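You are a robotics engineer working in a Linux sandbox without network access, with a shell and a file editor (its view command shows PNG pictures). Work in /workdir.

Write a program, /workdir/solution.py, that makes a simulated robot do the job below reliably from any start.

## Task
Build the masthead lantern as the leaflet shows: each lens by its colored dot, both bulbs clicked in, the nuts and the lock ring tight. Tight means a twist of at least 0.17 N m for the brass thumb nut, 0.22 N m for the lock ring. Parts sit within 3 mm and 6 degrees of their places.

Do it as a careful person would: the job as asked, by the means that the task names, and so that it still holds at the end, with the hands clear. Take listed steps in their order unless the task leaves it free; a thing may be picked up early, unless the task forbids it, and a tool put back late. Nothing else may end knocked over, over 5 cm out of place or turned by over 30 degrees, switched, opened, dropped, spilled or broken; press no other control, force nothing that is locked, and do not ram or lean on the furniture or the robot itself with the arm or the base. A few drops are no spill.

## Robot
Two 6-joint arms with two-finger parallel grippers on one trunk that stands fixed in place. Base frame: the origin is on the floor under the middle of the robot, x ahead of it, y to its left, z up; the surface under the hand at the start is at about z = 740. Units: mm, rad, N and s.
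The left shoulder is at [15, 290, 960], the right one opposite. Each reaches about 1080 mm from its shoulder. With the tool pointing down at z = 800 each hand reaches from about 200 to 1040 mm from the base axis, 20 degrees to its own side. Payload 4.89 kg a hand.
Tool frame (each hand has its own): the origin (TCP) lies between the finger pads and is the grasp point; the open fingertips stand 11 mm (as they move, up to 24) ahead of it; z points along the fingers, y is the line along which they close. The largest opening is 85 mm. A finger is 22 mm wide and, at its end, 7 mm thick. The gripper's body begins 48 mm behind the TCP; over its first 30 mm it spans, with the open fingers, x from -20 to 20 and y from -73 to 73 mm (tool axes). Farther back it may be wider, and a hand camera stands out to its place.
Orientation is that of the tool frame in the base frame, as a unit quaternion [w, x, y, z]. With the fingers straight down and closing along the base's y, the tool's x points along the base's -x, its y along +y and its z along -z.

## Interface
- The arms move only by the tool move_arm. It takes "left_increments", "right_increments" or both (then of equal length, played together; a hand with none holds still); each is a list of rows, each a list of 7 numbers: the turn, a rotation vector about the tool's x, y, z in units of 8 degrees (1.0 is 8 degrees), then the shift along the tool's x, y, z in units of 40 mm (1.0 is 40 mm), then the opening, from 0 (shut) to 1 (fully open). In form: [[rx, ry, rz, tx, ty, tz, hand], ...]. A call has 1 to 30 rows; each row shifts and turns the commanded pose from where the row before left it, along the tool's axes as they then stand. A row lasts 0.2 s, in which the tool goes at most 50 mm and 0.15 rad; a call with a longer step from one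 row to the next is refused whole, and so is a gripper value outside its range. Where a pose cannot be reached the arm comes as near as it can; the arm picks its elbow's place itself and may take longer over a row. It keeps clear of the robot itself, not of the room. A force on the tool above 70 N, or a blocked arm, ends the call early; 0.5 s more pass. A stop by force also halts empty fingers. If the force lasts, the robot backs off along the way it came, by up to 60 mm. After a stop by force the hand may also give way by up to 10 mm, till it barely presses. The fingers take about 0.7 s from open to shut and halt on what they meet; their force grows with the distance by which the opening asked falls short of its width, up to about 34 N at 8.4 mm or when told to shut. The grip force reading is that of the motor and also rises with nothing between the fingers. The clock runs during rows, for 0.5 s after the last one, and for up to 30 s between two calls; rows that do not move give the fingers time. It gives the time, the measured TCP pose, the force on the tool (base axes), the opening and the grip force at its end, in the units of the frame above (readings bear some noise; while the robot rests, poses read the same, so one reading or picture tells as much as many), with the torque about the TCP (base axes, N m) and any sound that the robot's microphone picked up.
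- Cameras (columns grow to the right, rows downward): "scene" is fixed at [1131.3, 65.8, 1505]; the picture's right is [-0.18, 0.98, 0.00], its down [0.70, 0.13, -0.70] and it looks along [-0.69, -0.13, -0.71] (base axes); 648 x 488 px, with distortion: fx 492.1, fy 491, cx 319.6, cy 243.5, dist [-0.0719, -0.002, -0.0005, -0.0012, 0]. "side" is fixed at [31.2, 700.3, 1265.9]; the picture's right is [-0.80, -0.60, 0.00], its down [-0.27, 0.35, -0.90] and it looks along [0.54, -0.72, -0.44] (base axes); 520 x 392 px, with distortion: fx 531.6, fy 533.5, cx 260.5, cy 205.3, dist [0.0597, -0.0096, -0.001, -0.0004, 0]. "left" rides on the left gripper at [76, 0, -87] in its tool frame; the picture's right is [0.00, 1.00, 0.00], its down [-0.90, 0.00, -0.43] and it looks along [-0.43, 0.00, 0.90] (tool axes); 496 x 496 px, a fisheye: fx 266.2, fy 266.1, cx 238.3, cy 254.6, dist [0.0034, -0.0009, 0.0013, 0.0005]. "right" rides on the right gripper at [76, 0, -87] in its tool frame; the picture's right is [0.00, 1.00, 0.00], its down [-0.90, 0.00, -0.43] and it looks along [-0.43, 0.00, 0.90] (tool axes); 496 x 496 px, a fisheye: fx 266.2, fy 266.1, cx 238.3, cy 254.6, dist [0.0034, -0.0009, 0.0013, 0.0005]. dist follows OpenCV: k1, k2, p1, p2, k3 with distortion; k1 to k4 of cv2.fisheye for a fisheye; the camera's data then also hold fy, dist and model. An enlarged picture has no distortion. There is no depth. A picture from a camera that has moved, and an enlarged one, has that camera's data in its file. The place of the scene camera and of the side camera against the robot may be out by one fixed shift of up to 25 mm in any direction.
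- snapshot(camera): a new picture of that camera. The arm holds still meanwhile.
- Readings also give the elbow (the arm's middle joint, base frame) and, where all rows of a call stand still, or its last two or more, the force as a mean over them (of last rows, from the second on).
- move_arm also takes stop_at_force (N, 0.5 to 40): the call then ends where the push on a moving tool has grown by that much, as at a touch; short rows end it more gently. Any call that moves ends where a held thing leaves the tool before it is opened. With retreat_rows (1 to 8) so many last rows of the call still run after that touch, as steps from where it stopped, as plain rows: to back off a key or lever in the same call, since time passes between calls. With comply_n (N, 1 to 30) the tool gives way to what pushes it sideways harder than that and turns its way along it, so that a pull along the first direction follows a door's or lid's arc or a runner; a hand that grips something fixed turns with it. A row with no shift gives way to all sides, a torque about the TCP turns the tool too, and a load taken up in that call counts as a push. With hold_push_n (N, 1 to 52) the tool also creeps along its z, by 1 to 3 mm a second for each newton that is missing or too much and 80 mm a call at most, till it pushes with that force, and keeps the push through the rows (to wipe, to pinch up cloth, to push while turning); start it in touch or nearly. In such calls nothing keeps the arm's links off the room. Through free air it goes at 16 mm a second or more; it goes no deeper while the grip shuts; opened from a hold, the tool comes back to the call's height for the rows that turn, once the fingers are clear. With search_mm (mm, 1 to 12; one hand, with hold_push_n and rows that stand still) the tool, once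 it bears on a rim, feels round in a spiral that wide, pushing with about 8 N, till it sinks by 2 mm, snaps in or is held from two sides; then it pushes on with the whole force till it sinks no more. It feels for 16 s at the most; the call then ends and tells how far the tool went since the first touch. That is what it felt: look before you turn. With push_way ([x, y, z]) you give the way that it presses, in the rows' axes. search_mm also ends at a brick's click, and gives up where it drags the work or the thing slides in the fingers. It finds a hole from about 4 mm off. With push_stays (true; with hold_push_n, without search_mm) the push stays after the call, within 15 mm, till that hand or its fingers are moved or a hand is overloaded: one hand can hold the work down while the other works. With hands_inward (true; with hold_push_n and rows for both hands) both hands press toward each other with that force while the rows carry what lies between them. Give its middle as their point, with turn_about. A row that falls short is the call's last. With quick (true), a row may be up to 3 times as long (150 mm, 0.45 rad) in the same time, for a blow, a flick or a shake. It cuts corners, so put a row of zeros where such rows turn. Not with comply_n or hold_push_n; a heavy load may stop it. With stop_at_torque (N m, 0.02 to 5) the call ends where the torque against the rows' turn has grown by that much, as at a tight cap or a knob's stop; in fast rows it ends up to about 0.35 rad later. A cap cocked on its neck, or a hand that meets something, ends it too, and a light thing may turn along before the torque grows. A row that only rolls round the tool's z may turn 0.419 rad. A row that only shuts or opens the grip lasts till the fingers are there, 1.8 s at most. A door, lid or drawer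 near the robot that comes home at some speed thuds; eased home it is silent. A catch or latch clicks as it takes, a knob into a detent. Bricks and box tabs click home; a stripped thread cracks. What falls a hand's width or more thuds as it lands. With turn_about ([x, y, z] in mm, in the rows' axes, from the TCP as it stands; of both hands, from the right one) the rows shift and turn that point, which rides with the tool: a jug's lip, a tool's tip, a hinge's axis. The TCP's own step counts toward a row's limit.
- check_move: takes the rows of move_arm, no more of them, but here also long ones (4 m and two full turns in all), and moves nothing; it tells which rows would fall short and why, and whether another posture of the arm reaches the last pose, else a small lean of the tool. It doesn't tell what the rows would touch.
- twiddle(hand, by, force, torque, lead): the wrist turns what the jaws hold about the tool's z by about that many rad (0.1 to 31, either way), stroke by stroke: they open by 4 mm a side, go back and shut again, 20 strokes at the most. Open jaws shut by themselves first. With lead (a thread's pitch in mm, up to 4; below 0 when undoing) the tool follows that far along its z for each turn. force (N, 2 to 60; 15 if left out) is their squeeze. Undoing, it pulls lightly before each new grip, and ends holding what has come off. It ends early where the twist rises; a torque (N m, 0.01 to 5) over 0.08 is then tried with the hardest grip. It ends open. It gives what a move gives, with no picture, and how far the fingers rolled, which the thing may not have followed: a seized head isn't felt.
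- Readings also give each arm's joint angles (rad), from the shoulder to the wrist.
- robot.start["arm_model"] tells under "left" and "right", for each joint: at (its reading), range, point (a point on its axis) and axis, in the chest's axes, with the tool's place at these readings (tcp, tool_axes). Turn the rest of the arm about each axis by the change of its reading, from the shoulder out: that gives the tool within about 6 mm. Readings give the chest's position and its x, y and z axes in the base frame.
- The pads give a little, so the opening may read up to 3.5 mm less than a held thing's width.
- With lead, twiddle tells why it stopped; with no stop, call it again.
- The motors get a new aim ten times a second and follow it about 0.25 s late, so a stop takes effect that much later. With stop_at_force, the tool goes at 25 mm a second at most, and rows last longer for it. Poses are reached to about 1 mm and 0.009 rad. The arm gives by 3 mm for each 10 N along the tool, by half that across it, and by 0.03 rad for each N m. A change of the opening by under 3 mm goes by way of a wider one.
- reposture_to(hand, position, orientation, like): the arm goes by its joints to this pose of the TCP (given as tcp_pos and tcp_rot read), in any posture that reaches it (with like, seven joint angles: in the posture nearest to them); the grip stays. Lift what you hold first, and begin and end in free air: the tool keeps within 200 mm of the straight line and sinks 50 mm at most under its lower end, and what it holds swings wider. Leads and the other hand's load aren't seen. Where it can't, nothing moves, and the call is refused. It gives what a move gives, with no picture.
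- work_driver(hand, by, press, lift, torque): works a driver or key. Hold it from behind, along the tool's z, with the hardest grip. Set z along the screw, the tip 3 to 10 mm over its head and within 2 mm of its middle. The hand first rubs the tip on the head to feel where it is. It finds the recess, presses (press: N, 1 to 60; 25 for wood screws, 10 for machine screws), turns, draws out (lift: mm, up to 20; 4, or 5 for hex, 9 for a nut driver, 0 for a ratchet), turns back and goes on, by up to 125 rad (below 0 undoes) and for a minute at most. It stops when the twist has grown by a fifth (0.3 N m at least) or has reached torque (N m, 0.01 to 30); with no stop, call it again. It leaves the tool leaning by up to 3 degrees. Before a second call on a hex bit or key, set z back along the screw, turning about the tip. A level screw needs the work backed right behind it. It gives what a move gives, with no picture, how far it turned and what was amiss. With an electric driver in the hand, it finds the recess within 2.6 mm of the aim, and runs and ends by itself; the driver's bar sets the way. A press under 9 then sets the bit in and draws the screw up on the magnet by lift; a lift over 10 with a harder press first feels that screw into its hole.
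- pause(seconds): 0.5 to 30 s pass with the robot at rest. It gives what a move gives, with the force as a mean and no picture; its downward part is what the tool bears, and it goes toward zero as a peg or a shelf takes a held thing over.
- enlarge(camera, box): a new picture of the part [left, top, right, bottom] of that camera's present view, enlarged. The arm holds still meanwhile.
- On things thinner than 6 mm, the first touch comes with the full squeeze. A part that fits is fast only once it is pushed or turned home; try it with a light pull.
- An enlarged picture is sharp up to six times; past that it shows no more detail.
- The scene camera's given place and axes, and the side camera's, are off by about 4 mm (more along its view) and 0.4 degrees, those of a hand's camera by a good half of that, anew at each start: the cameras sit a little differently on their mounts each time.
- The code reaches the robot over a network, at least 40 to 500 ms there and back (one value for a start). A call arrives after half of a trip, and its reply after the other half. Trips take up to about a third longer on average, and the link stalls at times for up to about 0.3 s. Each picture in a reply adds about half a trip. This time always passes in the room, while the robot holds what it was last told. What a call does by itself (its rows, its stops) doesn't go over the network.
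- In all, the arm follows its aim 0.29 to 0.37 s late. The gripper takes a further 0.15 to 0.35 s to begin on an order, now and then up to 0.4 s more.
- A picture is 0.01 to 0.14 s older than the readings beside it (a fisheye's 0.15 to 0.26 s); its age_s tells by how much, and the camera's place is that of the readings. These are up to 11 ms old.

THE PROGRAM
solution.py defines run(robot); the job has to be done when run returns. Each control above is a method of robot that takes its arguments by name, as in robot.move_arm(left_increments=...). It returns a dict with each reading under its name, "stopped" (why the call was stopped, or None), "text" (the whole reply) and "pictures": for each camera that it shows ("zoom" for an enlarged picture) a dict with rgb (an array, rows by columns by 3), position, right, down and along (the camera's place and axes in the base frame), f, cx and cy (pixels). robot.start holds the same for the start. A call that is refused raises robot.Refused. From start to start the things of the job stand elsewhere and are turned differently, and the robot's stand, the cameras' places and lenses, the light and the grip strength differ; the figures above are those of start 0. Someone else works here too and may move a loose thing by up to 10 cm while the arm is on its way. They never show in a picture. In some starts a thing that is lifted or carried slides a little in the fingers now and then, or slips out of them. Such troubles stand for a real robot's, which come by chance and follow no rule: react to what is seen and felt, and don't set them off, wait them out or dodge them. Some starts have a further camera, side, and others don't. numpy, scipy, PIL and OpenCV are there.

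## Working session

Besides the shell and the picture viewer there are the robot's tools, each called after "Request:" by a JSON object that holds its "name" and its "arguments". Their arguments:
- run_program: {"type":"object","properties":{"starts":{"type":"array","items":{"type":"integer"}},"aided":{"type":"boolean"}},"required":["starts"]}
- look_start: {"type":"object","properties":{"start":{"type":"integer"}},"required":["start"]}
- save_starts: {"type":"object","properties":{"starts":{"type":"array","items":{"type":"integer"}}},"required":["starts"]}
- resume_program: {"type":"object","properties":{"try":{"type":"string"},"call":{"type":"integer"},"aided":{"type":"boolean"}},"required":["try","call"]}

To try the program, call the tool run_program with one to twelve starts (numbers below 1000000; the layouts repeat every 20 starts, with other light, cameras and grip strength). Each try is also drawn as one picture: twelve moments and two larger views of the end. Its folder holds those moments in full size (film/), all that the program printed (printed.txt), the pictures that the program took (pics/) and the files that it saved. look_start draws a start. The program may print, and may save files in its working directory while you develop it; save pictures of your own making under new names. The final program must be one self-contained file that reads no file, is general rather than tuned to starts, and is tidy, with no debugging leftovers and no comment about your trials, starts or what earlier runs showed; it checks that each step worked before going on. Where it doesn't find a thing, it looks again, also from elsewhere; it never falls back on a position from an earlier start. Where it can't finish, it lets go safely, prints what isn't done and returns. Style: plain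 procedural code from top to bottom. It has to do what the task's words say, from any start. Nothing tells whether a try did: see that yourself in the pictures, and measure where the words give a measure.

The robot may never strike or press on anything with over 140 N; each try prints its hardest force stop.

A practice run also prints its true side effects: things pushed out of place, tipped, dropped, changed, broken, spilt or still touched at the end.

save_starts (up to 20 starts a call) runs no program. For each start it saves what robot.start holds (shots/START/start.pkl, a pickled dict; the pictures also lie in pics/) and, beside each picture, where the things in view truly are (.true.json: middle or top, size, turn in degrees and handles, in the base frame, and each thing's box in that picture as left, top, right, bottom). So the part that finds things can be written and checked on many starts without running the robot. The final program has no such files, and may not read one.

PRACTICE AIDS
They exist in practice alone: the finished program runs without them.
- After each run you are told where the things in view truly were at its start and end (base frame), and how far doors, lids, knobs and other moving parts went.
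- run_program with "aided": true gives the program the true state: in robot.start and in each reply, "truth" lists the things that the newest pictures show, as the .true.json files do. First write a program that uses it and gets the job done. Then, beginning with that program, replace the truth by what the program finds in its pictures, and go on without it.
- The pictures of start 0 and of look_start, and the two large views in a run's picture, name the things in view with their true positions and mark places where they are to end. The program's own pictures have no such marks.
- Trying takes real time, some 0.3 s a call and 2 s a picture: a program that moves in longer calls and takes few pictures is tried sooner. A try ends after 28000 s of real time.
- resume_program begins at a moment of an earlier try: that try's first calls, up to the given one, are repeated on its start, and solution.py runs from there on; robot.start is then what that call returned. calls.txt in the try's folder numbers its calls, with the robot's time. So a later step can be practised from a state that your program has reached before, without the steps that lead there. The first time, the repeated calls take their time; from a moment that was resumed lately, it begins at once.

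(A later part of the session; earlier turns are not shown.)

```bash
cd /workdir && cat dev/collect.py && cat dev/base0.py && cat dev/mont.py
```

```text
def project(pic,P):
    P=np.atleast_2d(np.array(P,float))-pic['position']
    x,y,z=P@pic['right'],P@pic['down'],P@pic['along']
    r=np.hypot(x,y); th=np.arctan2(r,z); k=pic['dist']
    d=th*(1+k[0]*th**2+k[1]*th**4+k[2]*th**6+k[3]*th**8)/np.maximum(r,1e-9)
    return np.stack([x*d*pic['f']+pic['cx'],y*d*pic['fy']+pic['cy']],-1)
def camnow(h):
    p0=S['robot'].start['pictures'][h]
    t0=np.array(S['robot'].start[h+'_tcp_pos']);R0=quatR(S['robot'].start[h+'_tcp_rot'])
    t,R=pose(h); M=R@R0.T
    c=dict(p0); c['position']=t+M@(p0['position']-t0)
    for k in('right','down','along'): c[k]=M@p0[k]
    return c
META=[]
def zoom(h,P,rad,tag,**info):
    c=camnow(h); P=np.array(P,float)
    u=project(c,P)[0]; r=c['f']*np.arctan(rad/np.linalg.norm(P-c['position']))
    box=[int(max(0,u[0]-r)),int(max(0,u[1]-r)),int(min(496,u[0]+r)),int(min(496,u[1]+r))]
    r=call('enlarge',camera=h,box=box)
    META.append(dict(n=S['n'],h=h,tag=tag,tcp=pose(h),w=S['r'][h+'_width'],truth=r['truth'],**info))
    pickle.dump(META,open('meta.pkl','wb'))
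def goS(h,p,R,step=40): return play(h,rows_to(h,p,R,step)+still(h,2),'go')
U=lambda t:np.array([np.cos(t),np.sin(t)])
def T(i): return S['r']['truth'][i]
_log=log
def log(tag,h):
    _log(tag,h)
    tr=S['r']['truth'];old=S.get('old')
    if old and len(old)==len(tr):
        for i,(a,b) in enumerate(zip(old,tr)):
            if i!=S.get('held') and (np.linalg.norm(np.subtract(a['centre'],b['centre']))>2.5 or abs(a['tilt']-b['tilt'])>3): print('   MOVED',a['name'],a['centre'],a['yaw'],'->',b['centre'],b['yaw'],b['tilt'],'hand',S.get('oldp'),pose(h)[0])
    if S.get('held') is not None:
        p,R=pose(h);t=T(S['held']);rel=R.T@(t['centre']-p)
        if 'rel' in S and (np.linalg.norm(rel-S['rel'][0])>1.8 or abs(t['tilt']-S['rel'][1])>1): print('   SLIP',tag,t['name'],S['rel'],rel,t['tilt'],t['centre'],'hand',S.get('oldp'),p,'w',S['r'][h+'_width'])
        S['rel']=(rel,t['tilt'])
    else: S.pop('rel',None)
    S['old']=tr;S['oldp']=pose(h)[0]
def base():
    t=truth('lantern base')[0];return np.array(t['centre'][:2]),np.radians(t['yaw']-90)
def use(h):
    if S.get('hand') not in(None,h): park(S['hand'])
    S['hand']=h
#        ztip w open entry seat force
SPEC={'wide bulb':(18,19,40,33.5,21,8),'light screen':(26,3,25,77.5,14,5),'red lens':(26,6,25,21,14,5),'green lens':(26,6,25,21,14,5),'white lens':(26,6,25,21,14,5),'lantern deck':(9,48,70,77.5,62.3,6),
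'brass thumb nut':(3,24,42,77.5,74.5,4),'slim bulb':(21,16,36,107.3,93.5,12),'seal ring':(1.5,48,62,107.3,92,7),'lens dome':(18,42,60,107.3,100,6),'lock ring':(5,58,76,139,88,5)}
def graspof(i,ang,h):
    t=T(i);n=t['name'];c=np.array(t['centre'][:2]);d=np.radians(t['yaw']);B,a=base();s=a+np.radians(ang)
    if n=='light screen': return c-4*U(d),d+np.pi,B+38.4*U(s),s+np.pi
    if n.endswith('lens'):
        mid=c+((31 if 'white' in n else 23)/2-2.9)*U(d)
        f=min((1,-1),key=lambda f:max(abs(wrap(d+f*np.pi/2-heading(h,mid))),abs(wrap(s+f*np.pi/2-heading(h,B)))))
        return mid,d+f*np.pi/2,B+54*U(s),s+f*np.pi/2
    if n=='lantern deck':
        y=wrap(d-np.pi/2-a)/2;return c,y,B,-y
    others=[np.array(o['centre'][:2]) for j,o in enumerate(S['r']['truth']) if j!=i]
    y=max(np.radians([0,30,-30,60,-60,90]),key=lambda y:min(70,min(np.linalg.norm(c+sg*35*U(y+np.pi/2)-o) for o in others for sg in(1,-1))))
    return c,y,B+(60.4*U(s) if 'nut' in n else 0),0
def part(i,ang):
    n=T(i)['name'];ztip,w,wo,entry,seat,force=SPEC[n]
    for attempt in range(4):
        h='left' if T(i)['centre'][1]>base()[0][1]+20 else 'right';use(h)
        xy,yaw,_,_=graspof(i,ang,h);z=T(i)['foot_top_z'][0]+ztip+tip(w);R=Rz(yaw)@DOWN
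        S['grip'][h]=wo/85
        print('PART',n,attempt,h)
        go(h,[*xy,SAFE],R)
        goS(h,[*xy,T(i)['foot_top_z'][1]+55],R,15)
        zoom(h,T(i)['centre'],max(T(i)['size'])/2+30,'pick',i=i)
        if T(i)['tilt']>10 or T(i)['foot_top_z'][0]>757:
            go(h,[*xy,SAFE],R);print('  LYING',n);return
        xy2,yaw2,_,_=graspof(i,ang,h)
        if np.linalg.norm(xy2-xy)>2: go(h,[*xy,SAFE],R);continue
        go(h,[*xy,z+2],R,5,stop_at_force=8)
        servo(h,[*xy,z],R,0.8)
        grip(h,0)
        if abs(S['r'][h+'_width']-w)>2:
            grip(h,wo);go(h,[*xy,SAFE],R);continue
        S['held']=i
        go(h,[*xy,z+15],R,5);go(h,[*xy,z+60],R,15)
        top=max(SAFE,740+entry+ztip+tip(w)+40) if entry<100 else 945
        go(h,[*xy,top],R,20)
        S['r']['truth'][i]['yaw']=S['robot'].start['truth'][i]['yaw']
        B,a=base();s=a+np.radians(ang)
        yaw2={'light screen':s+np.pi,'lantern deck':yaw+a-(np.radians(META[-1]['truth'][i]['yaw'])-np.pi/2)}.get(n,0)
        if n.endswith('lens'): yaw2=s+yaw-np.radians(META[-1]['truth'][i]['yaw'])
        R=Rz(yaw2)@DOWN
        goS(h,[*(B+95*U(yaw2)),950],R)
        zoom(h,[*(B+35*U(yaw2)),790],140,'high',i=i)
        if S['r'][h+'_width']<w-2.5: S['held']=None;print('  DROPPED');continue
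        _,_,xy,_=graspof(i,ang,h)
        z=740+entry+3+ztip+tip(w)
        go(h,[*xy,top],R)
        zh=z+(43 if n.endswith('lens') else 25 if n in('seal ring','lens dome') else 0)
        goS(h,[*xy,zh+4],R,6)
        zoom(h,[*((B+xy)/2),zh-60],105,'hover',i=i)
        if S['r'][h+'_width']<w-2.5: S['held']=None;print('  DROPPED');go(h,[*xy,top],R);continue
        servo(h,[*xy,z],R,0.45)
        for k in range(4):
            z0=pose(h)[0][2]
            r=play(h,still(h,25 if k==0 and entry-seat>40 else 10),'push',hold_push_n=force)
            if r[h+'_ft_force'][2]>force*.6: break
        ok=pose(h)[0][2]-ztip-tip(w)-740<seat+2
        if not ok:
            play(h,still(h,10),'search',hold_push_n=force,search_mm=3)
            ok=pose(h)[0][2]-ztip-tip(w)-740<seat+2
        print('  SEAT',n,ok,round(pose(h)[0][2]-ztip-tip(w)-740,1),T(i)['centre'],T(i)['tilt'])
        S['held']=None
        if 'nut' in n or 'lock' in n:
            for k in range(3):
                r=call('twiddle',hand=h,by=31,lead=1 if 'nut' in n else 2,force=15,torque=0.25 if 'nut' in n else 0.3);log('twiddle',h);sync(h)
                print('  T',T(i)['centre'],T(i)['yaw'],T(0)['centre'],T(0)['yaw'])
                if r['stopped']: break
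        grip(h,w+11)
        p=S['cmd'][h][0];go(h,p+[0,0,30],None,6)
        goS(h,[p[0],p[1],950],None if 0 else S['cmd'][h][1])
        zoom(h,[*B,790],90,'check',i=i)
        return
def run(robot):
    init(robot)
    B,a=base()
    for h,sg in(('left',1),('right',-1)):
        use('right' if h=='left' else 'left');use(h)
        for x,y in[(420,420),(700,420),(700,140),(420,140)]:
            goS(h,[x+76,130+sg*y,1070],DOWN);zoom(h,[x,130+sg*y,740],210,'survey')
        for yaw,tilt,hgt in[(0,0,300),(0,-25,220),(0,25,220),(120,0,200),(-120,0,200),(0,0,200)]:
            R=Rz(np.radians(yaw))@DOWN@Ry(np.radians(tilt));al=R@[-.26,0,.966]
            goS(h,np.r_[B,761]-al*hgt/-al[2]-R@[76,0,-87],R);zoom(h,[*B,770],85,'calib')
    idx=lambda n:[i for i,t in enumerate(S['r']['truth']) if t['name']==n]
    A=(0,112.5,-112.5)
    seq=[(idx('wide bulb')[0],0),*zip(idx('light screen'),A),(idx('red lens')[0],56.25),(idx('green lens')[0],-56.25),(idx('white lens')[0],180),(idx('lantern deck')[0],0),*zip(idx('brass thumb nut'),A)]+[(idx(n)[0],0) for n in('slim bulb','seal ring','lens dome','lock ring')]
    for i,ang in seq: part(i,ang)
    park(S['hand'])
import numpy as np, cv2, pickle, time
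from scipy.spatial.transform import Rotation as Rot
S={}
def quatR(q): return Rot.from_quat([q[1],q[2],q[3],q[0]]).as_matrix()
def pose(h):
    r=S['r']; return np.array(r[h+'_tcp_pos'],float), quatR(r[h+'_tcp_rot'])
DOWN=np.diag([-1.,1,-1])
def Rz(a): return Rot.from_rotvec([0,0,a]).as_matrix()
def Ry(a): return Rot.from_rotvec([0,a,0]).as_matrix()
def Rx(a): return Rot.from_rotvec([a,0,0]).as_matrix()
def rows_to(p0,R0,p1,R1,g,step=45,rstep=0.14):
    rv=Rot.from_matrix(R0.T@R1).as_rotvec()
    n=max(1,int(np.ceil(max(np.linalg.norm(p1-p0)/step,np.linalg.norm(rv)/rstep))))
    out=[]
    for i in range(n):
        Ri=R0@Rot.from_rotvec(rv*i/n).as_matrix()
        out.append([*(rv/n/np.radians(8)),*(Ri.T@(p1-p0)/n/40),g])
    return [[float(x) for x in r] for r in out]
def go(h,p,R,g=1.0,step=45,**kw):
    p0,R0=pose(h)
    rows=rows_to(p0,R0,np.array(p,float),R,g,step)
    for i in range(0,len(rows),30):
        S['r']=S['robot'].move_arm(**{h+'_increments':rows[i:i+30]},**kw)
    p2,R2=pose(h)
    print('go',h,np.round(p,1),'err',np.round(p2-p,2),np.round(np.degrees(Rot.from_matrix(R2@R.T).as_rotvec()),2),S['r']['stopped'],list(S['r'].get('pictures',{})),S['r']['time_s'])
    return S['r']
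def project(pic,P):
    P=np.atleast_2d(np.array(P,float))-pic['position']
    x,y,z=P@pic['right'],P@pic['down'],P@pic['along']
    m=pic.get('model')
    if m=='fisheye':
        r=np.hypot(x,y); th=np.arctan2(r,z); k=pic['dist']
        d=th*(1+k[0]*th**2+k[1]*th**4+k[2]*th**6+k[3]*th**8)/np.maximum(r,1e-9)
        a,b=x*d,y*d
    elif m=='radial':
        a,b=x/z,y/z; k=pic['dist']; r2=a*a+b*b; s=1+k[0]*r2+k[1]*r2**2+k[4]*r2**3
        a,b=a*s+2*k[2]*a*b+k[3]*(r2+2*a*a), b*s+k[2]*(r2+2*b*b)+2*k[3]*a*b
    else: a,b=x/z,y/z
    return np.stack([a*pic['f']+pic['cx'],b*pic.get('fy',pic['f'])+pic['cy']],-1)
def camnow(h):
    p0=S['robot'].start['pictures'][h]; 
    if h not in('left','right'): return p0
    t0=np.array(S['robot'].start[h+'_tcp_pos']);R0=quatR(S['robot'].start[h+'_tcp_rot'])
    t,R=pose(h); M=R@R0.T
    c=dict(p0); c['position']=t+M@(p0['position']-t0)
    for k in('right','down','along'): c[k]=M@p0[k]
    return c
def zoom(h,P,rad):
    c=camnow(h); P=np.array(P,float)
    u=project(c,P)[0]; r=c['f']*rad/np.linalg.norm(P-c['position'])
    H,W=c['rgb'].shape[:2]
    box=[int(max(0,u[0]-r)),int(max(0,u[1]-r)),int(min(W,u[0]+r)),int(min(H,u[1]+r))]
    return S['robot'].enlarge(camera=h,box=box)['pictures']['zoom']
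def campose(P,dist,yaw,tilt):
    R=Rz(yaw)@DOWN@Ry(np.radians(25.5-tilt))
    along=R@np.array([-0.43,0,0.903])
    c=np.array(P,float)-along*dist
    return c-R@np.array([76,0,-87.]),R
def mv(h,rows,**kw):
    S['r']=S['robot'].move_arm(**{h+'_increments':[[float(x) for x in r] for r in rows]},**kw); return S['r']
import sys
from PIL import Image
def mont(files,out,cols=3,scale=1.0):
    ims=[Image.open(f).convert('RGB') if isinstance(f,str) else Image.fromarray(f) for f in files]
    ims=[im.resize((int(im.width*scale),int(im.height*scale)),Image.LANCZOS) for im in ims]
    w=max(i.width for i in ims);h=max(i.height for i in ims)
    cols=min(cols,len(ims))
    M=Image.new('RGB',(w*cols,h*((len(ims)+cols-1)//cols)))
    for i,im in enumerate(ims): M.paste(im,((i%cols)*w,(i//cols)*h))
    M.save(out)
if __name__=='__main__':
    mont(sys.argv[4:],sys.argv[1],int(sys.argv[2]),float(sys.argv[3]))
```

```bash
cd /workdir && for s in 0 1 2 3 4 5 7 8 10 11 14 19; do echo "== $s"; grep -E "MOVED|DROPPED|LYING" runs/011_start$s/log.txt | grep -v "lantern base\|lantern deck" | cut -c1-170 | head -14; done
```

```text
== 0
   MOVED light screen [527.0, 89.0, 778.0] 113.0 -> [527.0, 92.0, 778.0] 110.0 0 hand [492.7  62.8 860. ] [491.8  58.5 828.6]
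   MOVED light screen [514.0, 20.0, 778.0] -134.0 -> [510.0, 22.0, 778.0] -140.0 2 hand [492.7  62.8 860. ] [491.8  58.5 828.6]
   MOVED light screen [586.0, 51.0, 778.0] 0.0 -> [583.0, 50.0, 778.0] -3.0 0 hand [492.7  62.8 860. ] [491.8  58.5 828.6]
   MOVED wide bulb [544.0, 50.0, 779.0] -37.0 -> [541.0, 51.0, 779.0] -40.0 0 hand [492.7  62.8 860. ] [491.8  58.5 828.6]
   MOVED light screen [527.0, 90.0, 778.0] 109.0 -> [527.0, 84.0, 778.0] 107.0 0 hand [491.6  60.5 811.7] [489.5  56.8 812.8]
   MOVED light screen [510.0, 21.0, 778.0] -139.0 -> [507.0, 16.0, 778.0] -139.0 1 hand [491.6  60.5 811.7] [489.5  56.8 812.8]
   MOVED light screen [584.0, 49.0, 778.0] -3.0 -> [582.0, 42.0, 778.0] -4.0 0 hand [491.6  60.5 811.7] [489.5  56.8 812.8]
   MOVED wide bulb [541.0, 50.0, 779.0] -40.0 -> [539.0, 44.0, 779.0] -42.0 0 hand [491.6  60.5 811.7] [489.5  56.8 812.8]
   MOVED wide bulb [539.0, 44.0, 779.0] -42.0 -> [541.0, 42.0, 779.0] -43.0 0 hand [489.4  56.7 812.7] [481.7  62.3 811.4]
   MOVED red lens [489.0, 64.0, 802.0] 163.0 -> [494.0, 76.0, 785.0] 158.0 0 hand [481.7  62.3 811.4] [481.7  62.4 811.4]
   MOVED light screen [528.0, 82.0, 778.0] 107.0 -> [525.0, 83.0, 778.0] 111.0 0 hand [541.2  41.7 835.6] [539.5  43.9 835.3]
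   MOVED light screen [583.0, 39.0, 778.0] -5.0 -> [581.0, 44.0, 778.0] -1.0 1 hand [541.2  41.7 835.6] [539.5  43.9 835.3]
   MOVED red lens [495.0, 76.0, 785.0] 158.0 -> [491.0, 76.0, 785.0] 162.0 1 hand [541.2  41.7 835.6] [539.5  43.9 835.3]
   MOVED green lens [569.0, 78.0, 778.0] 52.0 -> [566.0, 81.0, 778.0] 56.0 0 hand [541.2  41.7 835.6] [539.5  43.9 835.3]
== 1
   MOVED light screen [617.0, 222.0, 845.0] 36.0 -> [616.0, 220.0, 778.0] 37.0 0 hand [613.  219.2 870.3] [613.  219.2 870.3]
   MOVED brass thumb nut [597.0, 137.0, 822.0] 80.0 -> [596.0, 137.0, 819.0] 136.0 0 hand [596.5 137.3 840.9] [596.2 137.3 838.8]
   MOVED brass thumb nut [630.0, 231.0, 822.0] -99.0 -> [630.0, 231.0, 819.0] -30.0 0 hand [630.4 230.6 841.4] [630.3 231.4 838.4]
   MOVED brass thumb nut [523.0, 205.0, 822.0] 139.0 -> [523.0, 205.0, 819.0] -154.0 0 hand [522.3 204.9 841.9] [522.4 204.7 839.5]
   MOVED lock ring [647.0, -134.0, 752.0] -124.0 -> [706.0, -152.0, 752.0] -123.0 0 hand [ 646.3 -134.   915.8] [ 646.4 -133.9  814.7]
   MOVED lock ring [706.0, -152.0, 752.0] -123.0 -> [723.0, -157.0, 752.0] -123.0 0 hand [ 646.4 -133.9  814.7] [ 646.2 -133.2  916.9]
   MOVED lock ring [582.0, 196.0, 842.0] -123.0 -> [582.0, 196.0, 837.0] -54.0 0 hand [581.6 195.7 854.7] [581.7 196.1 849.4]
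   MOVED light screen [592.0, 155.0, 778.0] -77.0 -> [588.0, 154.0, 778.0] -81.0 0 hand [581.7 196.1 849.4] [581.9 196.  848.1]
   MOVED light screen [540.0, 203.0, 778.0] 172.0 -> [539.0, 206.0, 778.0] 168.0 0 hand [581.7 196.1 849.4] [581.9 196.  848.1]
   MOVED red lens [624.0, 179.0, 778.0] -22.0 -> [622.0, 176.0, 778.0] -25.0 0 hand [581.7 196.1 849.4] [581.9 196.  848.1]
   MOVED green lens [551.0, 163.0, 778.0] -133.0 -> [547.0, 165.0, 778.0] -136.0 0 hand [581.7 196.1 849.4] [581.9 196.  848.1]
   MOVED brass thumb nut [596.0, 137.0, 816.0] 50.0 -> [591.0, 137.0, 816.0] 46.0 0 hand [581.7 196.1 849.4] [581.9 196.  848.1]
   MOVED brass thumb nut [630.0, 231.0, 816.0] -128.0 -> [632.0, 228.0, 816.0] -132.0 0 hand [581.7 196.1 849.4] [581.9 196.  848.1]
   MOVED brass thumb nut [522.0, 205.0, 816.0] 112.0 -> [522.0, 210.0, 816.0] 108.0 0 hand [581.7 196.1 849.4] [581.9 196.  848.1]
== 2
  DROPPED
   MOVED light screen [480.0, 52.0, 825.0] -142.0 -> [481.0, 54.0, 778.0] -141.0 0 hand [481.3  52.8 852.7] [481.4  52.8 852.8]
   MOVED light screen [551.0, 59.0, 778.0] -31.0 -> [551.0, 62.0, 778.0] -31.0 0 hand [562.4 104.8 808.4] [561.5 105.9 808.7]
   MOVED brass thumb nut [567.0, 52.0, 822.0] -88.0 -> [567.0, 52.0, 819.0] -26.0 0 hand [566.5  52.2 840.3] [566.7  52.2 837.9]
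   MOVED brass thumb nut [522.0, 141.0, 822.0] -75.0 -> [522.0, 141.0, 819.0] -5.0 0 hand [521.1 141.1 839. ] [521.5 140.6 837.1]
   MOVED brass thumb nut [467.0, 45.0, 822.0] -93.0 -> [467.0, 45.0, 819.0] -33.0 0 hand [466.8  44.5 841.3] [466.5  45.  839.2]
   MOVED lock ring [515.0, 82.0, 842.0] 48.0 -> [515.0, 82.0, 837.0] 108.0 0 hand [514.   81.6 854.9] [514.7  81.6 850.6]
   MOVED light screen [551.0, 61.0, 778.0] -30.0 -> [537.0, 47.0, 778.0] -56.0 0 hand [514.7  81.6 850.6] [514.2  82.1 849. ]
   MOVED light screen [518.0, 123.0, 778.0] 83.0 -> [535.0, 117.0, 778.0] 56.0 0 hand [514.7  81.6 850.6] [514.2  82.1 849. ]
   MOVED light screen [481.0, 56.0, 778.0] -141.0 -> [472.0, 74.0, 778.0] -168.0 0 hand [514.7  81.6 850.6] [514.2  82.1 849. ]
   MOVED red lens [554.0, 101.0, 778.0] 28.0 -> [559.0, 83.0, 778.0] 2.0 0 hand [514.7  81.6 850.6] [514.2  82.1 849. ]
   MOVED green lens [519.0, 37.0, 778.0] -83.0 -> [497.0, 39.0, 778.0] -110.0 0 hand [514.7  81.6 850.6] [514.2  82.1 849. ]
   MOVED white lens [479.0, 102.0, 778.0] 150.0 -> [489.0, 116.0, 778.0] 126.0 0 hand [514.7  81.6 850.6] [514.2  82.1 849. ]
   MOVED brass thumb nut [566.0, 52.0, 816.0] -117.0 -> [547.0, 32.0, 816.0] -144.0 0 hand [514.7  81.6 850.6] [514.2  82.1 849. ]
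== 3
   MOVED white lens [394.0, 225.0, 764.0] -145.0 -> [380.0, 310.0, 764.0] -147.0 0 hand [384.1 217.7 841.3] [384.5 217.5 791. ]
   MOVED brass thumb nut [457.0, 72.0, 822.0] -133.0 -> [457.0, 72.0, 819.0] -63.0 0 hand [457.   72.  839.3] [456.7  72.3 836.9]
   MOVED brass thumb nut [528.0, 1.0, 822.0] -146.0 -> [527.0, 1.0, 819.0] -85.0 0 hand [527.8   1.5 841.1] [527.4   1.5 839.8]
   MOVED brass thumb nut [549.0, 110.0, 822.0] -48.0 -> [549.0, 110.0, 819.0] 24.0 0 hand [549.3 109.9 840.6] [548.8 109.8 839.2]
   MOVED lock ring [516.0, 60.0, 842.0] -74.0 -> [516.0, 60.0, 837.0] -15.0 0 hand [515.7  60.  854.9] [515.7  59.9 849.5]
   MOVED light screen [475.0, 68.0, 778.0] 169.0 -> [477.0, 74.0, 778.0] 160.0 0 hand [515.7  59.9 849.5] [515.9  59.7 848.4]
   MOVED light screen [524.0, 18.0, 778.0] -78.0 -> [517.0, 17.0, 778.0] -88.0 0 hand [515.7  59.9 849.5] [515.9  59.7 848.4]
   MOVED light screen [540.0, 95.0, 778.0] 57.0 -> [545.0, 91.0, 778.0] 47.0 0 hand [515.7  59.9 849.5] [515.9  59.7 848.4]
   MOVED red lens [485.0, 27.0, 778.0] -134.0 -> [479.0, 32.0, 778.0] -143.0 0 hand [515.7  59.9 849.5] [515.9  59.7 848.4]
   MOVED green lens [498.0, 102.0, 778.0] 112.0 -> [504.0, 104.0, 778.0] 104.0 0 hand [515.7  59.9 849.5] [515.9  59.7 848.4]
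   MOVED white lens [556.0, 52.0, 778.0] -11.0 -> [554.0, 46.0, 778.0] -20.0 0 hand [515.7  59.9 849.5] [515.9  59.7 848.4]
   MOVED brass thumb nut [457.0, 71.0, 816.0] -166.0 -> [459.0, 81.0, 816.0] -175.0 0 hand [515.7  59.9 849.5] [515.9  59.7 848.4]
   MOVED brass thumb nut [528.0, 1.0, 816.0] -176.0 -> [518.0, 0.0, 816.0] 175.0 0 hand [515.7  59.9 849.5] [515.9  59.7 848.4]
   MOVED brass thumb nut [549.0, 110.0, 816.0] -77.0 -> [556.0, 104.0, 816.0] -87.0 0 hand [515.7  59.9 849.5] [515.9  59.7 848.4]
== 4
  LYING light screen
   MOVED brass thumb nut [396.0, 151.0, 822.0] -175.0 -> [396.0, 152.0, 819.0] -94.0 0 hand [396.5 151.4 840.1] [396.1 151.7 838.4]
   MOVED brass thumb nut [333.0, 73.0, 822.0] 2.0 -> [333.0, 73.0, 819.0] 83.0 0 hand [332.9  73.  840.5] [332.7  72.9 838.5]
   MOVED brass thumb nut [443.0, 64.0, 822.0] -165.0 -> [443.0, 64.0, 819.0] -94.0 0 hand [443.5  63.7 840.8] [443.1  63.9 838.7]
   MOVED lock ring [390.0, 90.0, 842.0] -9.0 -> [390.0, 90.0, 837.0] 61.0 0 hand [390.5  90.5 854. ] [390.5  90.8 852.1]
   MOVED light screen [394.0, 132.0, 778.0] 84.0 -> [397.0, 132.0, 778.0] 81.0 0 hand [390.5  90.8 852.1] [390.   90.3 851.6]
   MOVED green lens [428.0, 112.0, 778.0] 28.0 -> [430.0, 110.0, 778.0] 25.0 0 hand [390.5  90.8 852.1] [390.   90.3 851.6]
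   MOVED white lens [386.0, 50.0, 778.0] -96.0 -> [383.0, 50.0, 778.0] -99.0 0 hand [390.5  90.8 852.1] [390.   90.3 851.6]
   MOVED brass thumb nut [395.0, 150.0, 816.0] 155.0 -> [399.0, 150.0, 816.0] 151.0 0 hand [390.5  90.8 852.1] [390.   90.3 851.6]
   MOVED brass thumb nut [332.0, 73.0, 816.0] -28.0 -> [331.0, 77.0, 816.0] -32.0 0 hand [390.5  90.8 852.1] [390.   90.3 851.6]
   MOVED brass thumb nut [443.0, 63.0, 816.0] 145.0 -> [441.0, 59.0, 816.0] 141.0 0 hand [390.5  90.8 852.1] [390.   90.3 851.6]
== 5
   MOVED wide bulb [581.0, -17.0, 758.0] -51.0 -> [557.0, 29.0, 758.0] -54.0 0 hand [581.7 -18.4 831.5] [582.  -17.6 785. ]
   MOVED brass thumb nut [546.0, 299.0, 822.0] -95.0 -> [546.0, 299.0, 819.0] -15.0 0 hand [546.2 298.8 839.9] [546.2 298.6 838. ]
   MOVED brass thumb nut [487.0, 218.0, 822.0] -8.0 -> [486.0, 218.0, 819.0] 72.0 0 hand [486.8 218.2 841. ] [486.3 218.1 840.2]
   MOVED brass thumb nut [596.0, 213.0, 822.0] 37.0 -> [596.0, 213.0, 819.0] 109.0 0 hand [596.8 212.8 841.1] [596.3 213.1 840.2]
   MOVED lock ring [542.0, 238.0, 842.0] -86.0 -> [542.0, 238.0, 837.0] -15.0 0 hand [542.1 237.5 854.7] [542.1 237.4 851.9]
   MOVED light screen [545.0, 280.0, 778.0] 87.0 -> [542.0, 280.0, 778.0] 90.0 0 hand [542.1 237.4 851.9] [542.  237.2 851.2]
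   MOVED red lens [506.0, 265.0, 778.0] 143.0 -> [504.0, 263.0, 778.0] 147.0 0 hand [542.1 237.4 851.9] [542.  237.2 851.2]
   MOVED brass thumb nut [546.0, 298.0, 816.0] -117.0 -> [542.0, 298.0, 816.0] -114.0 0 hand [542.1 237.4 851.9] [542.  237.2 851.2]
   MOVED brass thumb nut [485.0, 218.0, 816.0] -48.0 -> [486.0, 215.0, 816.0] -45.0 0 hand [542.1 237.4 851.9] [542.  237.2 851.2]
   MOVED brass thumb nut [596.0, 212.0, 816.0] 9.0 -> [597.0, 215.0, 816.0] 13.0 0 hand [542.1 237.4 851.9] [542.  237.2 851.2]
== 7
  DROPPED
  DROPPED
  DROPPED
   MOVED brass thumb nut [559.0, 80.0, 822.0] 92.0 -> [559.0, 80.0, 819.0] 152.0 0 hand [558.6  79.6 840.5] [559.   79.5 839.1]
   MOVED brass thumb nut [659.0, 70.0, 822.0] 126.0 -> [659.0, 70.0, 819.0] -174.0 0 hand [658.7  69.8 840.9] [658.5  70.  838.4]
   MOVED brass thumb nut [606.0, 168.0, 822.0] -77.0 -> [606.0, 169.0, 819.0] -5.0 0 hand [606.1 168.6 840.7] [606.5 168.9 837.1]
  DROPPED
   MOVED lock ring [612.0, 109.0, 842.0] 153.0 -> [612.0, 109.0, 837.0] -148.0 0 hand [611.3 109.2 855.5] [612.  108.4 851.8]
   MOVED light screen [574.0, 89.0, 778.0] -154.0 -> [571.0, 96.0, 778.0] -165.0 0 hand [612.  108.4 851.8] [612.4 108.5 851.4]
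   MOVED light screen [645.0, 82.0, 778.0] -40.0 -> [639.0, 76.0, 778.0] -50.0 0 hand [612.  108.4 851.8] [612.4 108.5 851.4]
   MOVED light screen [608.0, 151.0, 778.0] 95.0 -> [616.0, 150.0, 778.0] 84.0 0 hand [612.  108.4 851.8] [612.4 108.5 851.4]
   MOVED red lens [608.0, 65.0, 778.0] -95.0 -> [600.0, 65.0, 778.0] -104.0 0 hand [612.  108.4 851.8] [612.4 108.5 851.4]
   MOVED green lens [572.0, 130.0, 778.0] 152.0 -> [575.0, 137.0, 778.0] 142.0 0 hand [612.  108.4 851.8] [612.4 108.5 851.4]
   MOVED white lens [649.0, 127.0, 778.0] 27.0 -> [651.0, 121.0, 778.0] 17.0 0 hand [612.  108.4 851.8] [612.4 108.5 851.4]
== 8
   MOVED wide bulb [617.0, -6.0, 758.0] 60.0 -> [573.0, 23.0, 758.0] 60.0 0 hand [617.8  -7.9 920.6] [617.5  -7.3 830.4]
   MOVED wide bulb [403.0, 145.0, 779.0] 72.0 -> [397.0, 152.0, 779.0] 84.0 0 hand [364.7 134.2 850.3] [364.7 130.8 838.5]
   MOVED light screen [361.0, 129.0, 809.0] -163.0 -> [360.0, 130.0, 785.0] -162.0 1 hand [364.7 130.8 838.5] [364.8 130.9 838.4]
   MOVED light screen [361.0, 129.0, 785.0] -164.0 -> [358.0, 133.0, 785.0] -164.0 0 hand [348.6 177.7 813.9] [348.  181.9 813.9]
   MOVED light screen [430.0, 126.0, 778.0] -39.0 -> [427.0, 129.0, 778.0] -40.0 0 hand [348.6 177.7 813.9] [348.  181.9 813.9]
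   MOVED light screen [393.0, 193.0, 778.0] 96.0 -> [391.0, 197.0, 778.0] 94.0 0 hand [348.6 177.7 813.9] [348.  181.9 813.9]
   MOVED red lens [392.0, 107.0, 778.0] -96.0 -> [389.0, 110.0, 778.0] -97.0 0 hand [348.6 177.7 813.9] [348.  181.9 813.9]
   MOVED wide bulb [397.0, 152.0, 779.0] 84.0 -> [395.0, 155.0, 779.0] 83.0 0 hand [348.6 177.7 813.9] [348.  181.9 813.9]
  DROPPED
   MOVED brass thumb nut [342.0, 127.0, 823.0] 105.0 -> [344.0, 130.0, 825.0] -174.0 5 hand [341.8 126.6 842.1] [342.8 126.8 841.8]
   MOVED brass thumb nut [344.0, 130.0, 825.0] -174.0 -> [343.0, 124.0, 826.0] 5.0 5 hand [342.8 126.8 841.8] [341.8 126.2 842.9]
   MOVED brass thumb nut [343.0, 124.0, 826.0] 5.0 -> [588.0, -103.0, 21.0] 8.0 89 hand [341.8 126.2 842.9] [341.9 126.5 841.7]
   MOVED brass thumb nut [588.0, -103.0, 21.0] 8.0 -> [1263.0, -85.0, 12.0] -10.0 90 hand [341.9 126.5 841.7] [341.9 126.5 841.7]
   MOVED brass thumb nut [442.0, 119.0, 822.0] -119.0 -> [442.0, 119.0, 819.0] -48.0 0 hand [441.3 119.1 840.2] [442.1 118.8 838. ]
== 10
   MOVED light screen [461.0, 86.0, 778.0] 180.0 -> [458.0, 88.0, 778.0] -180.0 0 hand [471.9 130.6 806.5] [468.9 132.2 806.6]
   MOVED light screen [518.0, 47.0, 778.0] -67.0 -> [516.0, 50.0, 778.0] -67.0 0 hand [471.9 130.6 806.5] [468.9 132.2 806.6]
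   MOVED light screen [519.0, 125.0, 778.0] 68.0 -> [516.0, 126.0, 778.0] 68.0 0 hand [471.9 130.6 806.5] [468.9 132.2 806.6]
   MOVED red lens [477.0, 48.0, 778.0] -124.0 -> [475.0, 51.0, 778.0] -123.0 0 hand [471.9 130.6 806.5] [468.9 132.2 806.6]
   MOVED wide bulb [502.0, 86.0, 779.0] 83.0 -> [500.0, 88.0, 779.0] 83.0 0 hand [471.9 130.6 806.5] [468.9 132.2 806.6]
   MOVED brass thumb nut [440.0, 88.0, 822.0] -68.0 -> [440.0, 88.0, 819.0] 1.0 0 hand [439.6  88.  839.7] [439.6  88.  836.2]
   MOVED brass thumb nut [521.0, 31.0, 822.0] -17.0 -> [521.0, 31.0, 819.0] 44.0 0 hand [521.5  31.1 843.2] [521.7  30.9 840.5]
   MOVED brass thumb nut [523.0, 143.0, 822.0] 79.0 -> [523.0, 143.0, 819.0] 147.0 0 hand [523.2 142.6 840.9] [522.8 142.9 839.9]
   MOVED lock ring [500.0, 88.0, 842.0] 81.0 -> [500.0, 88.0, 837.0] 151.0 0 hand [499.1  87.8 855.3] [499.6  87.7 852.4]
   MOVED light screen [515.0, 49.0, 778.0] -68.0 -> [512.0, 47.0, 778.0] -72.0 0 hand [499.6  87.7 852.4] [499.1  87.3 851.4]
   MOVED red lens [475.0, 51.0, 778.0] -124.0 -> [472.0, 51.0, 778.0] -127.0 0 hand [499.6  87.7 852.4] [499.1  87.3 851.4]
   MOVED green lens [475.0, 124.0, 778.0] 125.0 -> [477.0, 126.0, 778.0] 121.0 0 hand [499.6  87.7 852.4] [499.1  87.3 851.4]
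   MOVED white lens [540.0, 87.0, 778.0] 0.0 -> [541.0, 84.0, 778.0] -4.0 0 hand [499.6  87.7 852.4] [499.1  87.3 851.4]
   MOVED brass thumb nut [522.0, 32.0, 816.0] -46.0 -> [519.0, 30.0, 816.0] -50.0 0 hand [499.6  87.7 852.4] [499.1  87.3 851.4]
== 11
  LYING wide bulb
   MOVED white lens [448.0, 85.0, 764.0] -127.0 -> [397.0, 5.0, 764.0] -114.0 0 hand [440.6  76.6 916.6] [440.5  75.7 839.6]
   MOVED brass thumb nut [683.0, 100.0, 822.0] 13.0 -> [684.0, 100.0, 819.0] 75.0 0 hand [684.3 100.1 840.6] [683.7  99.8 838. ]
   MOVED brass thumb nut [594.0, 142.0, 822.0] -65.0 -> [594.0, 142.0, 819.0] 6.0 0 hand [593.  142.  841.2] [593.8 142.3 838.1]
   MOVED brass thumb nut [609.0, 33.0, 822.0] -137.0 -> [610.0, 32.0, 819.0] -75.0 0 hand [609.1  32.7 840.5] [609.9  32.5 838.7]
   MOVED lock ring [624.0, 90.0, 842.0] 45.0 -> [624.0, 90.0, 837.0] 106.0 0 hand [624.1  90.2 854.5] [623.2  88.8 850.6]
   MOVED light screen [665.0, 96.0, 778.0] 8.0 -> [665.0, 90.0, 778.0] -1.0 0 hand [623.2  88.8 850.6] [624.8  89.4 850. ]
   MOVED light screen [603.0, 126.0, 778.0] 122.0 -> [608.0, 129.0, 778.0] 113.0 0 hand [623.2  88.8 850.6] [624.8  89.4 850. ]
   MOVED light screen [614.0, 50.0, 778.0] -104.0 -> [608.0, 52.0, 778.0] -113.0 0 hand [623.2  88.8 850.6] [624.8  89.4 850. ]
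   MOVED red lens [644.0, 130.0, 778.0] 64.0 -> [649.0, 127.0, 778.0] 56.0 0 hand [623.2  88.8 850.6] [624.8  89.4 850. ]
   MOVED green lens [655.0, 57.0, 778.0] -47.0 -> [650.0, 53.0, 778.0] -55.0 0 hand [623.2  88.8 850.6] [624.8  89.4 850. ]
   MOVED white lens [584.0, 83.0, 778.0] -170.0 -> [582.0, 89.0, 778.0] -178.0 0 hand [623.2  88.8 850.6] [624.8  89.4 850. ]
   MOVED brass thumb nut [683.0, 99.0, 816.0] -13.0 -> [684.0, 90.0, 816.0] -21.0 0 hand [623.2  88.8 850.6] [624.8  89.4 850. ]
   MOVED brass thumb nut [593.0, 142.0, 816.0] -88.0 -> [601.0, 146.0, 816.0] -97.0 0 hand [623.2  88.8 850.6] [624.8  89.4 850. ]
== 14
   MOVED light screen [754.0, 228.0, 764.0] -175.0 -> [755.0, 222.0, 765.0] -176.0 15 hand [736.3 218.5 811.4] [736.4 218.4 813.2]
   MOVED light screen [755.0, 222.0, 765.0] -176.0 -> [754.0, 228.0, 764.0] -176.0 1 hand [736.4 218.4 813.2] [736.3 218.3 813.3]
   MOVED light screen [756.0, 227.0, 764.0] -176.0 -> [756.0, 219.0, 764.0] -176.0 20 hand [740.8 217.8 810.6] [741.7 215.3 804.3]
   MOVED light screen [757.0, 219.0, 764.0] -176.0 -> [756.0, 226.0, 764.0] -177.0 10 hand [742.9 214.4 802.3] [741.1 216.8 805. ]
   MOVED light screen [756.0, 226.0, 764.0] -177.0 -> [756.0, 254.0, 744.0] -179.0 90 hand [741.1 216.8 805. ] [741.2 216.1 806.3]
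  LYING light screen
   MOVED white lens [646.0, 225.0, 778.0] -10.0 -> [644.0, 227.0, 778.0] -8.0 0 hand [545.1 242.4 847.1] [545.2 242.4 840. ]
   MOVED brass thumb nut [545.0, 242.0, 822.0] 44.0 -> [545.0, 243.0, 819.0] 114.0 0 hand [545.3 242.4 840. ] [543.6 242.4 838.4]
   MOVED brass thumb nut [615.0, 173.0, 822.0] -71.0 -> [615.0, 173.0, 819.0] -3.0 0 hand [616.  172.8 841.2] [615.  172.8 837.7]
   MOVED brass thumb nut [636.0, 281.0, 822.0] 76.0 -> [636.0, 282.0, 819.0] 146.0 0 hand [636.  281.5 840.9] [635.5 281.7 839.1]
   MOVED lock ring [603.0, 232.0, 842.0] 67.0 -> [603.0, 232.0, 837.0] 137.0 0 hand [602.6 231.8 855.7] [603.  232.  850.8]
   MOVED light screen [562.0, 240.0, 778.0] 169.0 -> [562.0, 246.0, 778.0] 160.0 0 hand [603.  232.  850.8] [602.6 231.5 850.5]
   MOVED light screen [626.0, 268.0, 778.0] 57.0 -> [630.0, 264.0, 778.0] 48.0 0 hand [603.  232.  850.8] [602.6 231.5 850.5]
   MOVED red lens [572.0, 200.0, 778.0] -135.0 -> [566.0, 205.0, 778.0] -143.0 0 hand [603.  232.  850.8] [602.6 231.5 850.5]
== 19
  DROPPED
  LYING light screen
  LYING light screen
   MOVED brass thumb nut [518.0, 255.0, 822.0] 127.0 -> [518.0, 255.0, 819.0] -151.0 0 hand [518.8 255.3 840.3] [518.3 255.4 837.3]
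   MOVED brass thumb nut [418.0, 259.0, 822.0] -14.0 -> [418.0, 259.0, 819.0] 66.0 0 hand [418.4 259.2 840.9] [417.6 259.2 838.4]
   MOVED brass thumb nut [475.0, 165.0, 822.0] -31.0 -> [475.0, 165.0, 819.0] 39.0 0 hand [475.7 164.6 841. ] [475.2 164.2 838.5]
   MOVED lock ring [467.0, 224.0, 842.0] 23.0 -> [467.0, 224.0, 837.0] 103.0 0 hand [466.6 223.7 854.4] [466.6 223.8 850.9]
   MOVED light screen [472.0, 182.0, 778.0] -81.0 -> [469.0, 182.0, 778.0] -84.0 0 hand [466.6 223.8 850.9] [466.1 223.3 850.5]
   MOVED green lens [507.0, 204.0, 778.0] -25.0 -> [505.0, 201.0, 778.0] -29.0 0 hand [466.6 223.8 850.9] [466.1 223.3 850.5]
   MOVED brass thumb nut [517.0, 255.0, 816.0] -86.0 -> [519.0, 251.0, 816.0] -90.0 0 hand [466.6 223.8 850.9] [466.1 223.3 850.5]
   MOVED brass thumb nut [417.0, 259.0, 816.0] 9.0 -> [419.0, 261.0, 816.0] 6.0 0 hand [466.6 223.8 850.9] [466.1 223.3 850.5]
   MOVED brass thumb nut [475.0, 164.0, 816.0] -36.0 -> [471.0, 163.0, 816.0] -39.0 0 hand [466.6 223.8 850.9] [466.1 223.3 850.5]
```

```bash
cd /workdir && for s in 0 1 2 3 4 5 7 8 10 11 14 19; do echo "== $s"; grep -E "SLIP" runs/011_start$s/log.txt | cut -c1-200 | head -12; done
```

```text
== 0
   SLIP sv red lens (array([ 0.7,  8.3, 25. ]), 0) [ 3.2  8.4 20.8] 23 [501.0, 60.0, 808.0] hand [492.7  62.8 860. ] [491.8  58.5 828.6] w 7.4
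   SLIP sv red lens (array([ 3.2,  8.4, 20.8]), 23) [ 3.5  7.1 16. ] 30 [499.0, 64.0, 803.0] hand [491.8  58.5 828.6] [491.2  61.8 818.9] w 7.8
   SLIP sv red lens (array([ 3.2,  8. , 14.6]), 31) [4.2 7.3 9.7] 31 [500.0, 64.0, 802.0] hand [491.3  62.3 816.5] [492.   61.2 811.7] w 9.5
   SLIP push lantern deck (array([-0.9,  0.6,  7.5]), 0) [-0.9  0.6  7.7] 2 [542.0, 42.0, 829.0] hand [540.9  41.8 850.5] [541.   41.8 836.7] w 48.2
== 1
   SLIP push seal ring (array([-0.7, -0.1, 18.3]), 0) [-0.8 -0.  18.5] 3 [583.0, 196.0, 848.0] hand [582.3 196.1 873.3] [582.2 196.  866.5] w 47.2
   SLIP search seal ring (array([-0.8, -0. , 18.5]), 3) [-0.7 -0.6 17.5] 1 [582.0, 195.0, 837.0] hand [582.2 196.  866.5] [580.8 195.3 854.5] w 46.6
== 2
   SLIP go light screen (array([ 3.5, -0.4, 24.4]), 0) [ 3.4  0.  83.4] 0 [350.0, 76.0, 764.0] hand [346.5  77.2 802.4] [346.8  76.4 847.4] w 0.2
   SLIP go light screen (array([ 3.4, -0. , 83.8]), 0) [128.1 -89.5 173.4] 0 [350.0, 76.0, 764.0] hand [347.   76.5 847.8] [485.1  -3.2 937.1] w 0.2
   SLIP go light screen (array([128.1, -89.5, 173.4]), 0) [  71.6 -162.   185.6] 0 [350.0, 76.0, 764.0] hand [485.1  -3.2 937.1] [502.8 -14.  949.4] w 0.2
   SLIP go light screen (array([ 3.4,  0. , 26.2]), 0) [ 3.3 -0.  28.1] 3 [407.0, -198.0, 820.0] hand [ 405.  -200.8  803.2] [ 405.1 -200.7  848.1] w 3.0
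   SLIP search light screen (array([ 2.8,  0.4, 27.7]), 2) [ 3.2 -0.2 27.6] 6 [480.0, 52.0, 825.0] hand [483.7  55.6 868.7] [481.3  52.8 852.7] w 3.0
   SLIP go red lens (array([-0.7, -8.2, 25.4]), 0) [-0.1 -8.2 30.2] 0 [551.0, -10.0, 921.0] hand [532.6 216.3 920.4] [558.3  -6.  951.2] w 6.1
   SLIP go green lens (array([-1. ,  9.1, 25.5]), 0) [-0.8  8.5 30.6] 0 [609.0, 99.0, 920.0] hand [418.2 415.3 921.5] [609.   90.5 950.6] w 6.2
   SLIP go brass thumb nut (array([-0. , -0.2, 18.5]), 0) [-1.3  0.6 17.1] 0 [609.0, 82.0, 934.0] hand [ 385.1 -111.8  920.5] [607.7  81.4 951.1] w 23.1
== 3
== 4
== 5
   SLIP go light screen (array([ 4.6,  0. , 25.4]), 0) [ 3.6  0.4 27.7] 3 [626.0, 269.0, 920.0] hand [ 305.9 -140.6  917.4] [629.4 269.7 947.7] w 2.8
   SLIP go green lens (array([ 0.8, -8.4, 25.5]), 0) [ 0.2 -9.  29.2] 0 [583.0, 263.0, 888.0] hand [591.7 156.6 948.5] [590.9 267.4 917.2] w 6.0
== 7
   SLIP go light screen (array([ 2.7, -0.2, 24.4]), 0) [ 8.5  0.4 83.2] 0 [411.0, 210.0, 764.0] hand [412.4 218.6 800.4] [413.1 218.2 847.2] w 0.0
   SLIP go light screen (array([ 8.6,  0.2, 83.3]), 0) [224.7 183.5 187.3] 0 [411.0, 210.0, 764.0] hand [413.1 218.1 847.3] [695.7 153.2 951.1] w 0.0
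   SLIP sv red lens (array([-0.7,  8.4, 25.8]), 0) [-0.3  8.4 25.3] 3 [605.0, 63.0, 789.0] hand [603.3  54.7 859.8] [603.7  54.7 814.3] w 6.1
   SLIP go lantern deck (array([ 1. , -0.4,  7.1]), 0) [ 13.8  41.2 167.9] 0 [587.0, 350.0, 763.0] hand [577.5 404.1 917.1] [598.4 308.  930.9] w 0.0
   SLIP go brass thumb nut (array([-0.3, -0.4, 18.4]), 1) [  2.   -8.7 166.5] 0 [434.0, -17.0, 748.0] hand [428.5 -12.  822.4] [427.3 -10.6 914.5] w 0.0
   SLIP go brass thumb nut (array([  2. ,  -8.7, 166.5]), 0) [ 275.6 -125.8  201.3] 0 [434.0, -17.0, 748.0] hand [427.3 -10.6 914.5] [708.4 109.2 950.7] w 0.0
   SLIP go seal ring (array([-0.2, -0.4, 18.5]), 1) [  2.2  -0.9 161.2] 0 [611.0, -62.0, 744.0] hand [609.8 -62.5 818.5] [613.2 -60.1 905.2] w 0.0
   SLIP go seal ring (array([  2.2,  -0.9, 161.2]), 0) [  97.  -170.1  206.5] 0 [611.0, -62.0, 744.0] hand [613.2 -60.1 905.2] [707.7 109.5 949.5] w 0.0
== 8
   SLIP go light screen (array([ 3.9,  0.5, 24.5]), 0) [ 3.5  0.  27.8] 3 [488.0, 171.0, 918.0] hand [530.1  21.3 918.5] [491.2 172.  945.8] w 2.9
   SLIP go light screen (array([ 3.5,  0. , 27.8]), 3) [ 3.  -0.5 30.1] 5 [361.0, 134.0, 887.0] hand [491.2 172.  945.8] [363.8 135.4 917.1] w 2.9
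   SLIP search light screen (array([ 3.6, -0. , 30.3]), 5) [ 3.1 -0.6 29.6] 3 [361.0, 129.0, 809.0] hand [364.7 134.2 850.3] [364.7 130.8 838.5] w 2.9
   SLIP go light screen (array([ 4.4, -0.5, 26.3]), 0) [ 4.4  0.3 28.4] 3 [405.0, 62.0, 921.0] hand [ 498.9 -273.9  921.3] [405.2  57.6 949.4] w 2.5
   SLIP go brass thumb nut (array([ 0.2,  0.1, 19. ]), 1) [-0.1  0.2 81.5] 0 [389.0, 13.0, 748.0] hand [389.2  12.9 786. ] [389.1  12.8 829.5] w 19.1
   SLIP go brass thumb nut (array([ 0.1,  0.4, 82. ]), 0) [  99.2 -144.   202.6] 0 [389.0, 13.0, 748.0] hand [389.3  12.6 830. ] [489.2 156.6 950.4] w 0.2
   SLIP search seal ring (array([ 0.8,  0.1, 17.3]), 0) [ 0.8 -0.2 17.1] 5 [398.0, 156.0, 843.0] hand [394.7 155.9 873.3] [399.4 156.7 860. ] w 47.6
   SLIP search lens dome (array([-0. ,  0.1, 20.2]), 1) [ 0.6 -0.3 20.6] 3 [400.0, 155.0, 866.0] hand [394.8 155.9 891.2] [401.2 155.5 886.6] w 41.1
   SLIP search lock ring (array([-0.5,  0.3, 12.4]), 0) [-0.2 -0.3 12.8] 5 [399.0, 156.0, 849.0] hand [396.4 155.8 886.4] [399.5 155.8 861.8] w 56.6
== 10
   SLIP go light screen (array([ 3.7, -0.4, 25.2]), 0) [ 3.2  0.2 27.8] 3 [460.0, 85.0, 888.0] hand [595.7  84.5 945.2] [463.1  84.9 915.8] w 3.0
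   SLIP go green lens (array([-0.5, -9. , 25.4]), 0) [-0.8 -8.8 28.2] 0 [587.0, 131.0, 919.0] hand [273.1 251.  917.4] [581.4 138.  947.2] w 6.1
   SLIP search lantern deck (array([-1.5,  0.1,  7.4]), 0) [-0.8  0.3  7.1] 2 [499.0, 89.0, 826.0] hand [500.   87.8 844.4] [498.5  88.4 833.1] w 48.4
== 11
== 14
== 19
   SLIP go light screen (array([ 4. , -0.2, 25.4]), 0) [ 22.3 -50.2 159.7] 90 [450.0, -144.0, 758.0] hand [ 493.2 -177.9  847.4] [ 492.8 -178.1  917.8] w 0.2
```

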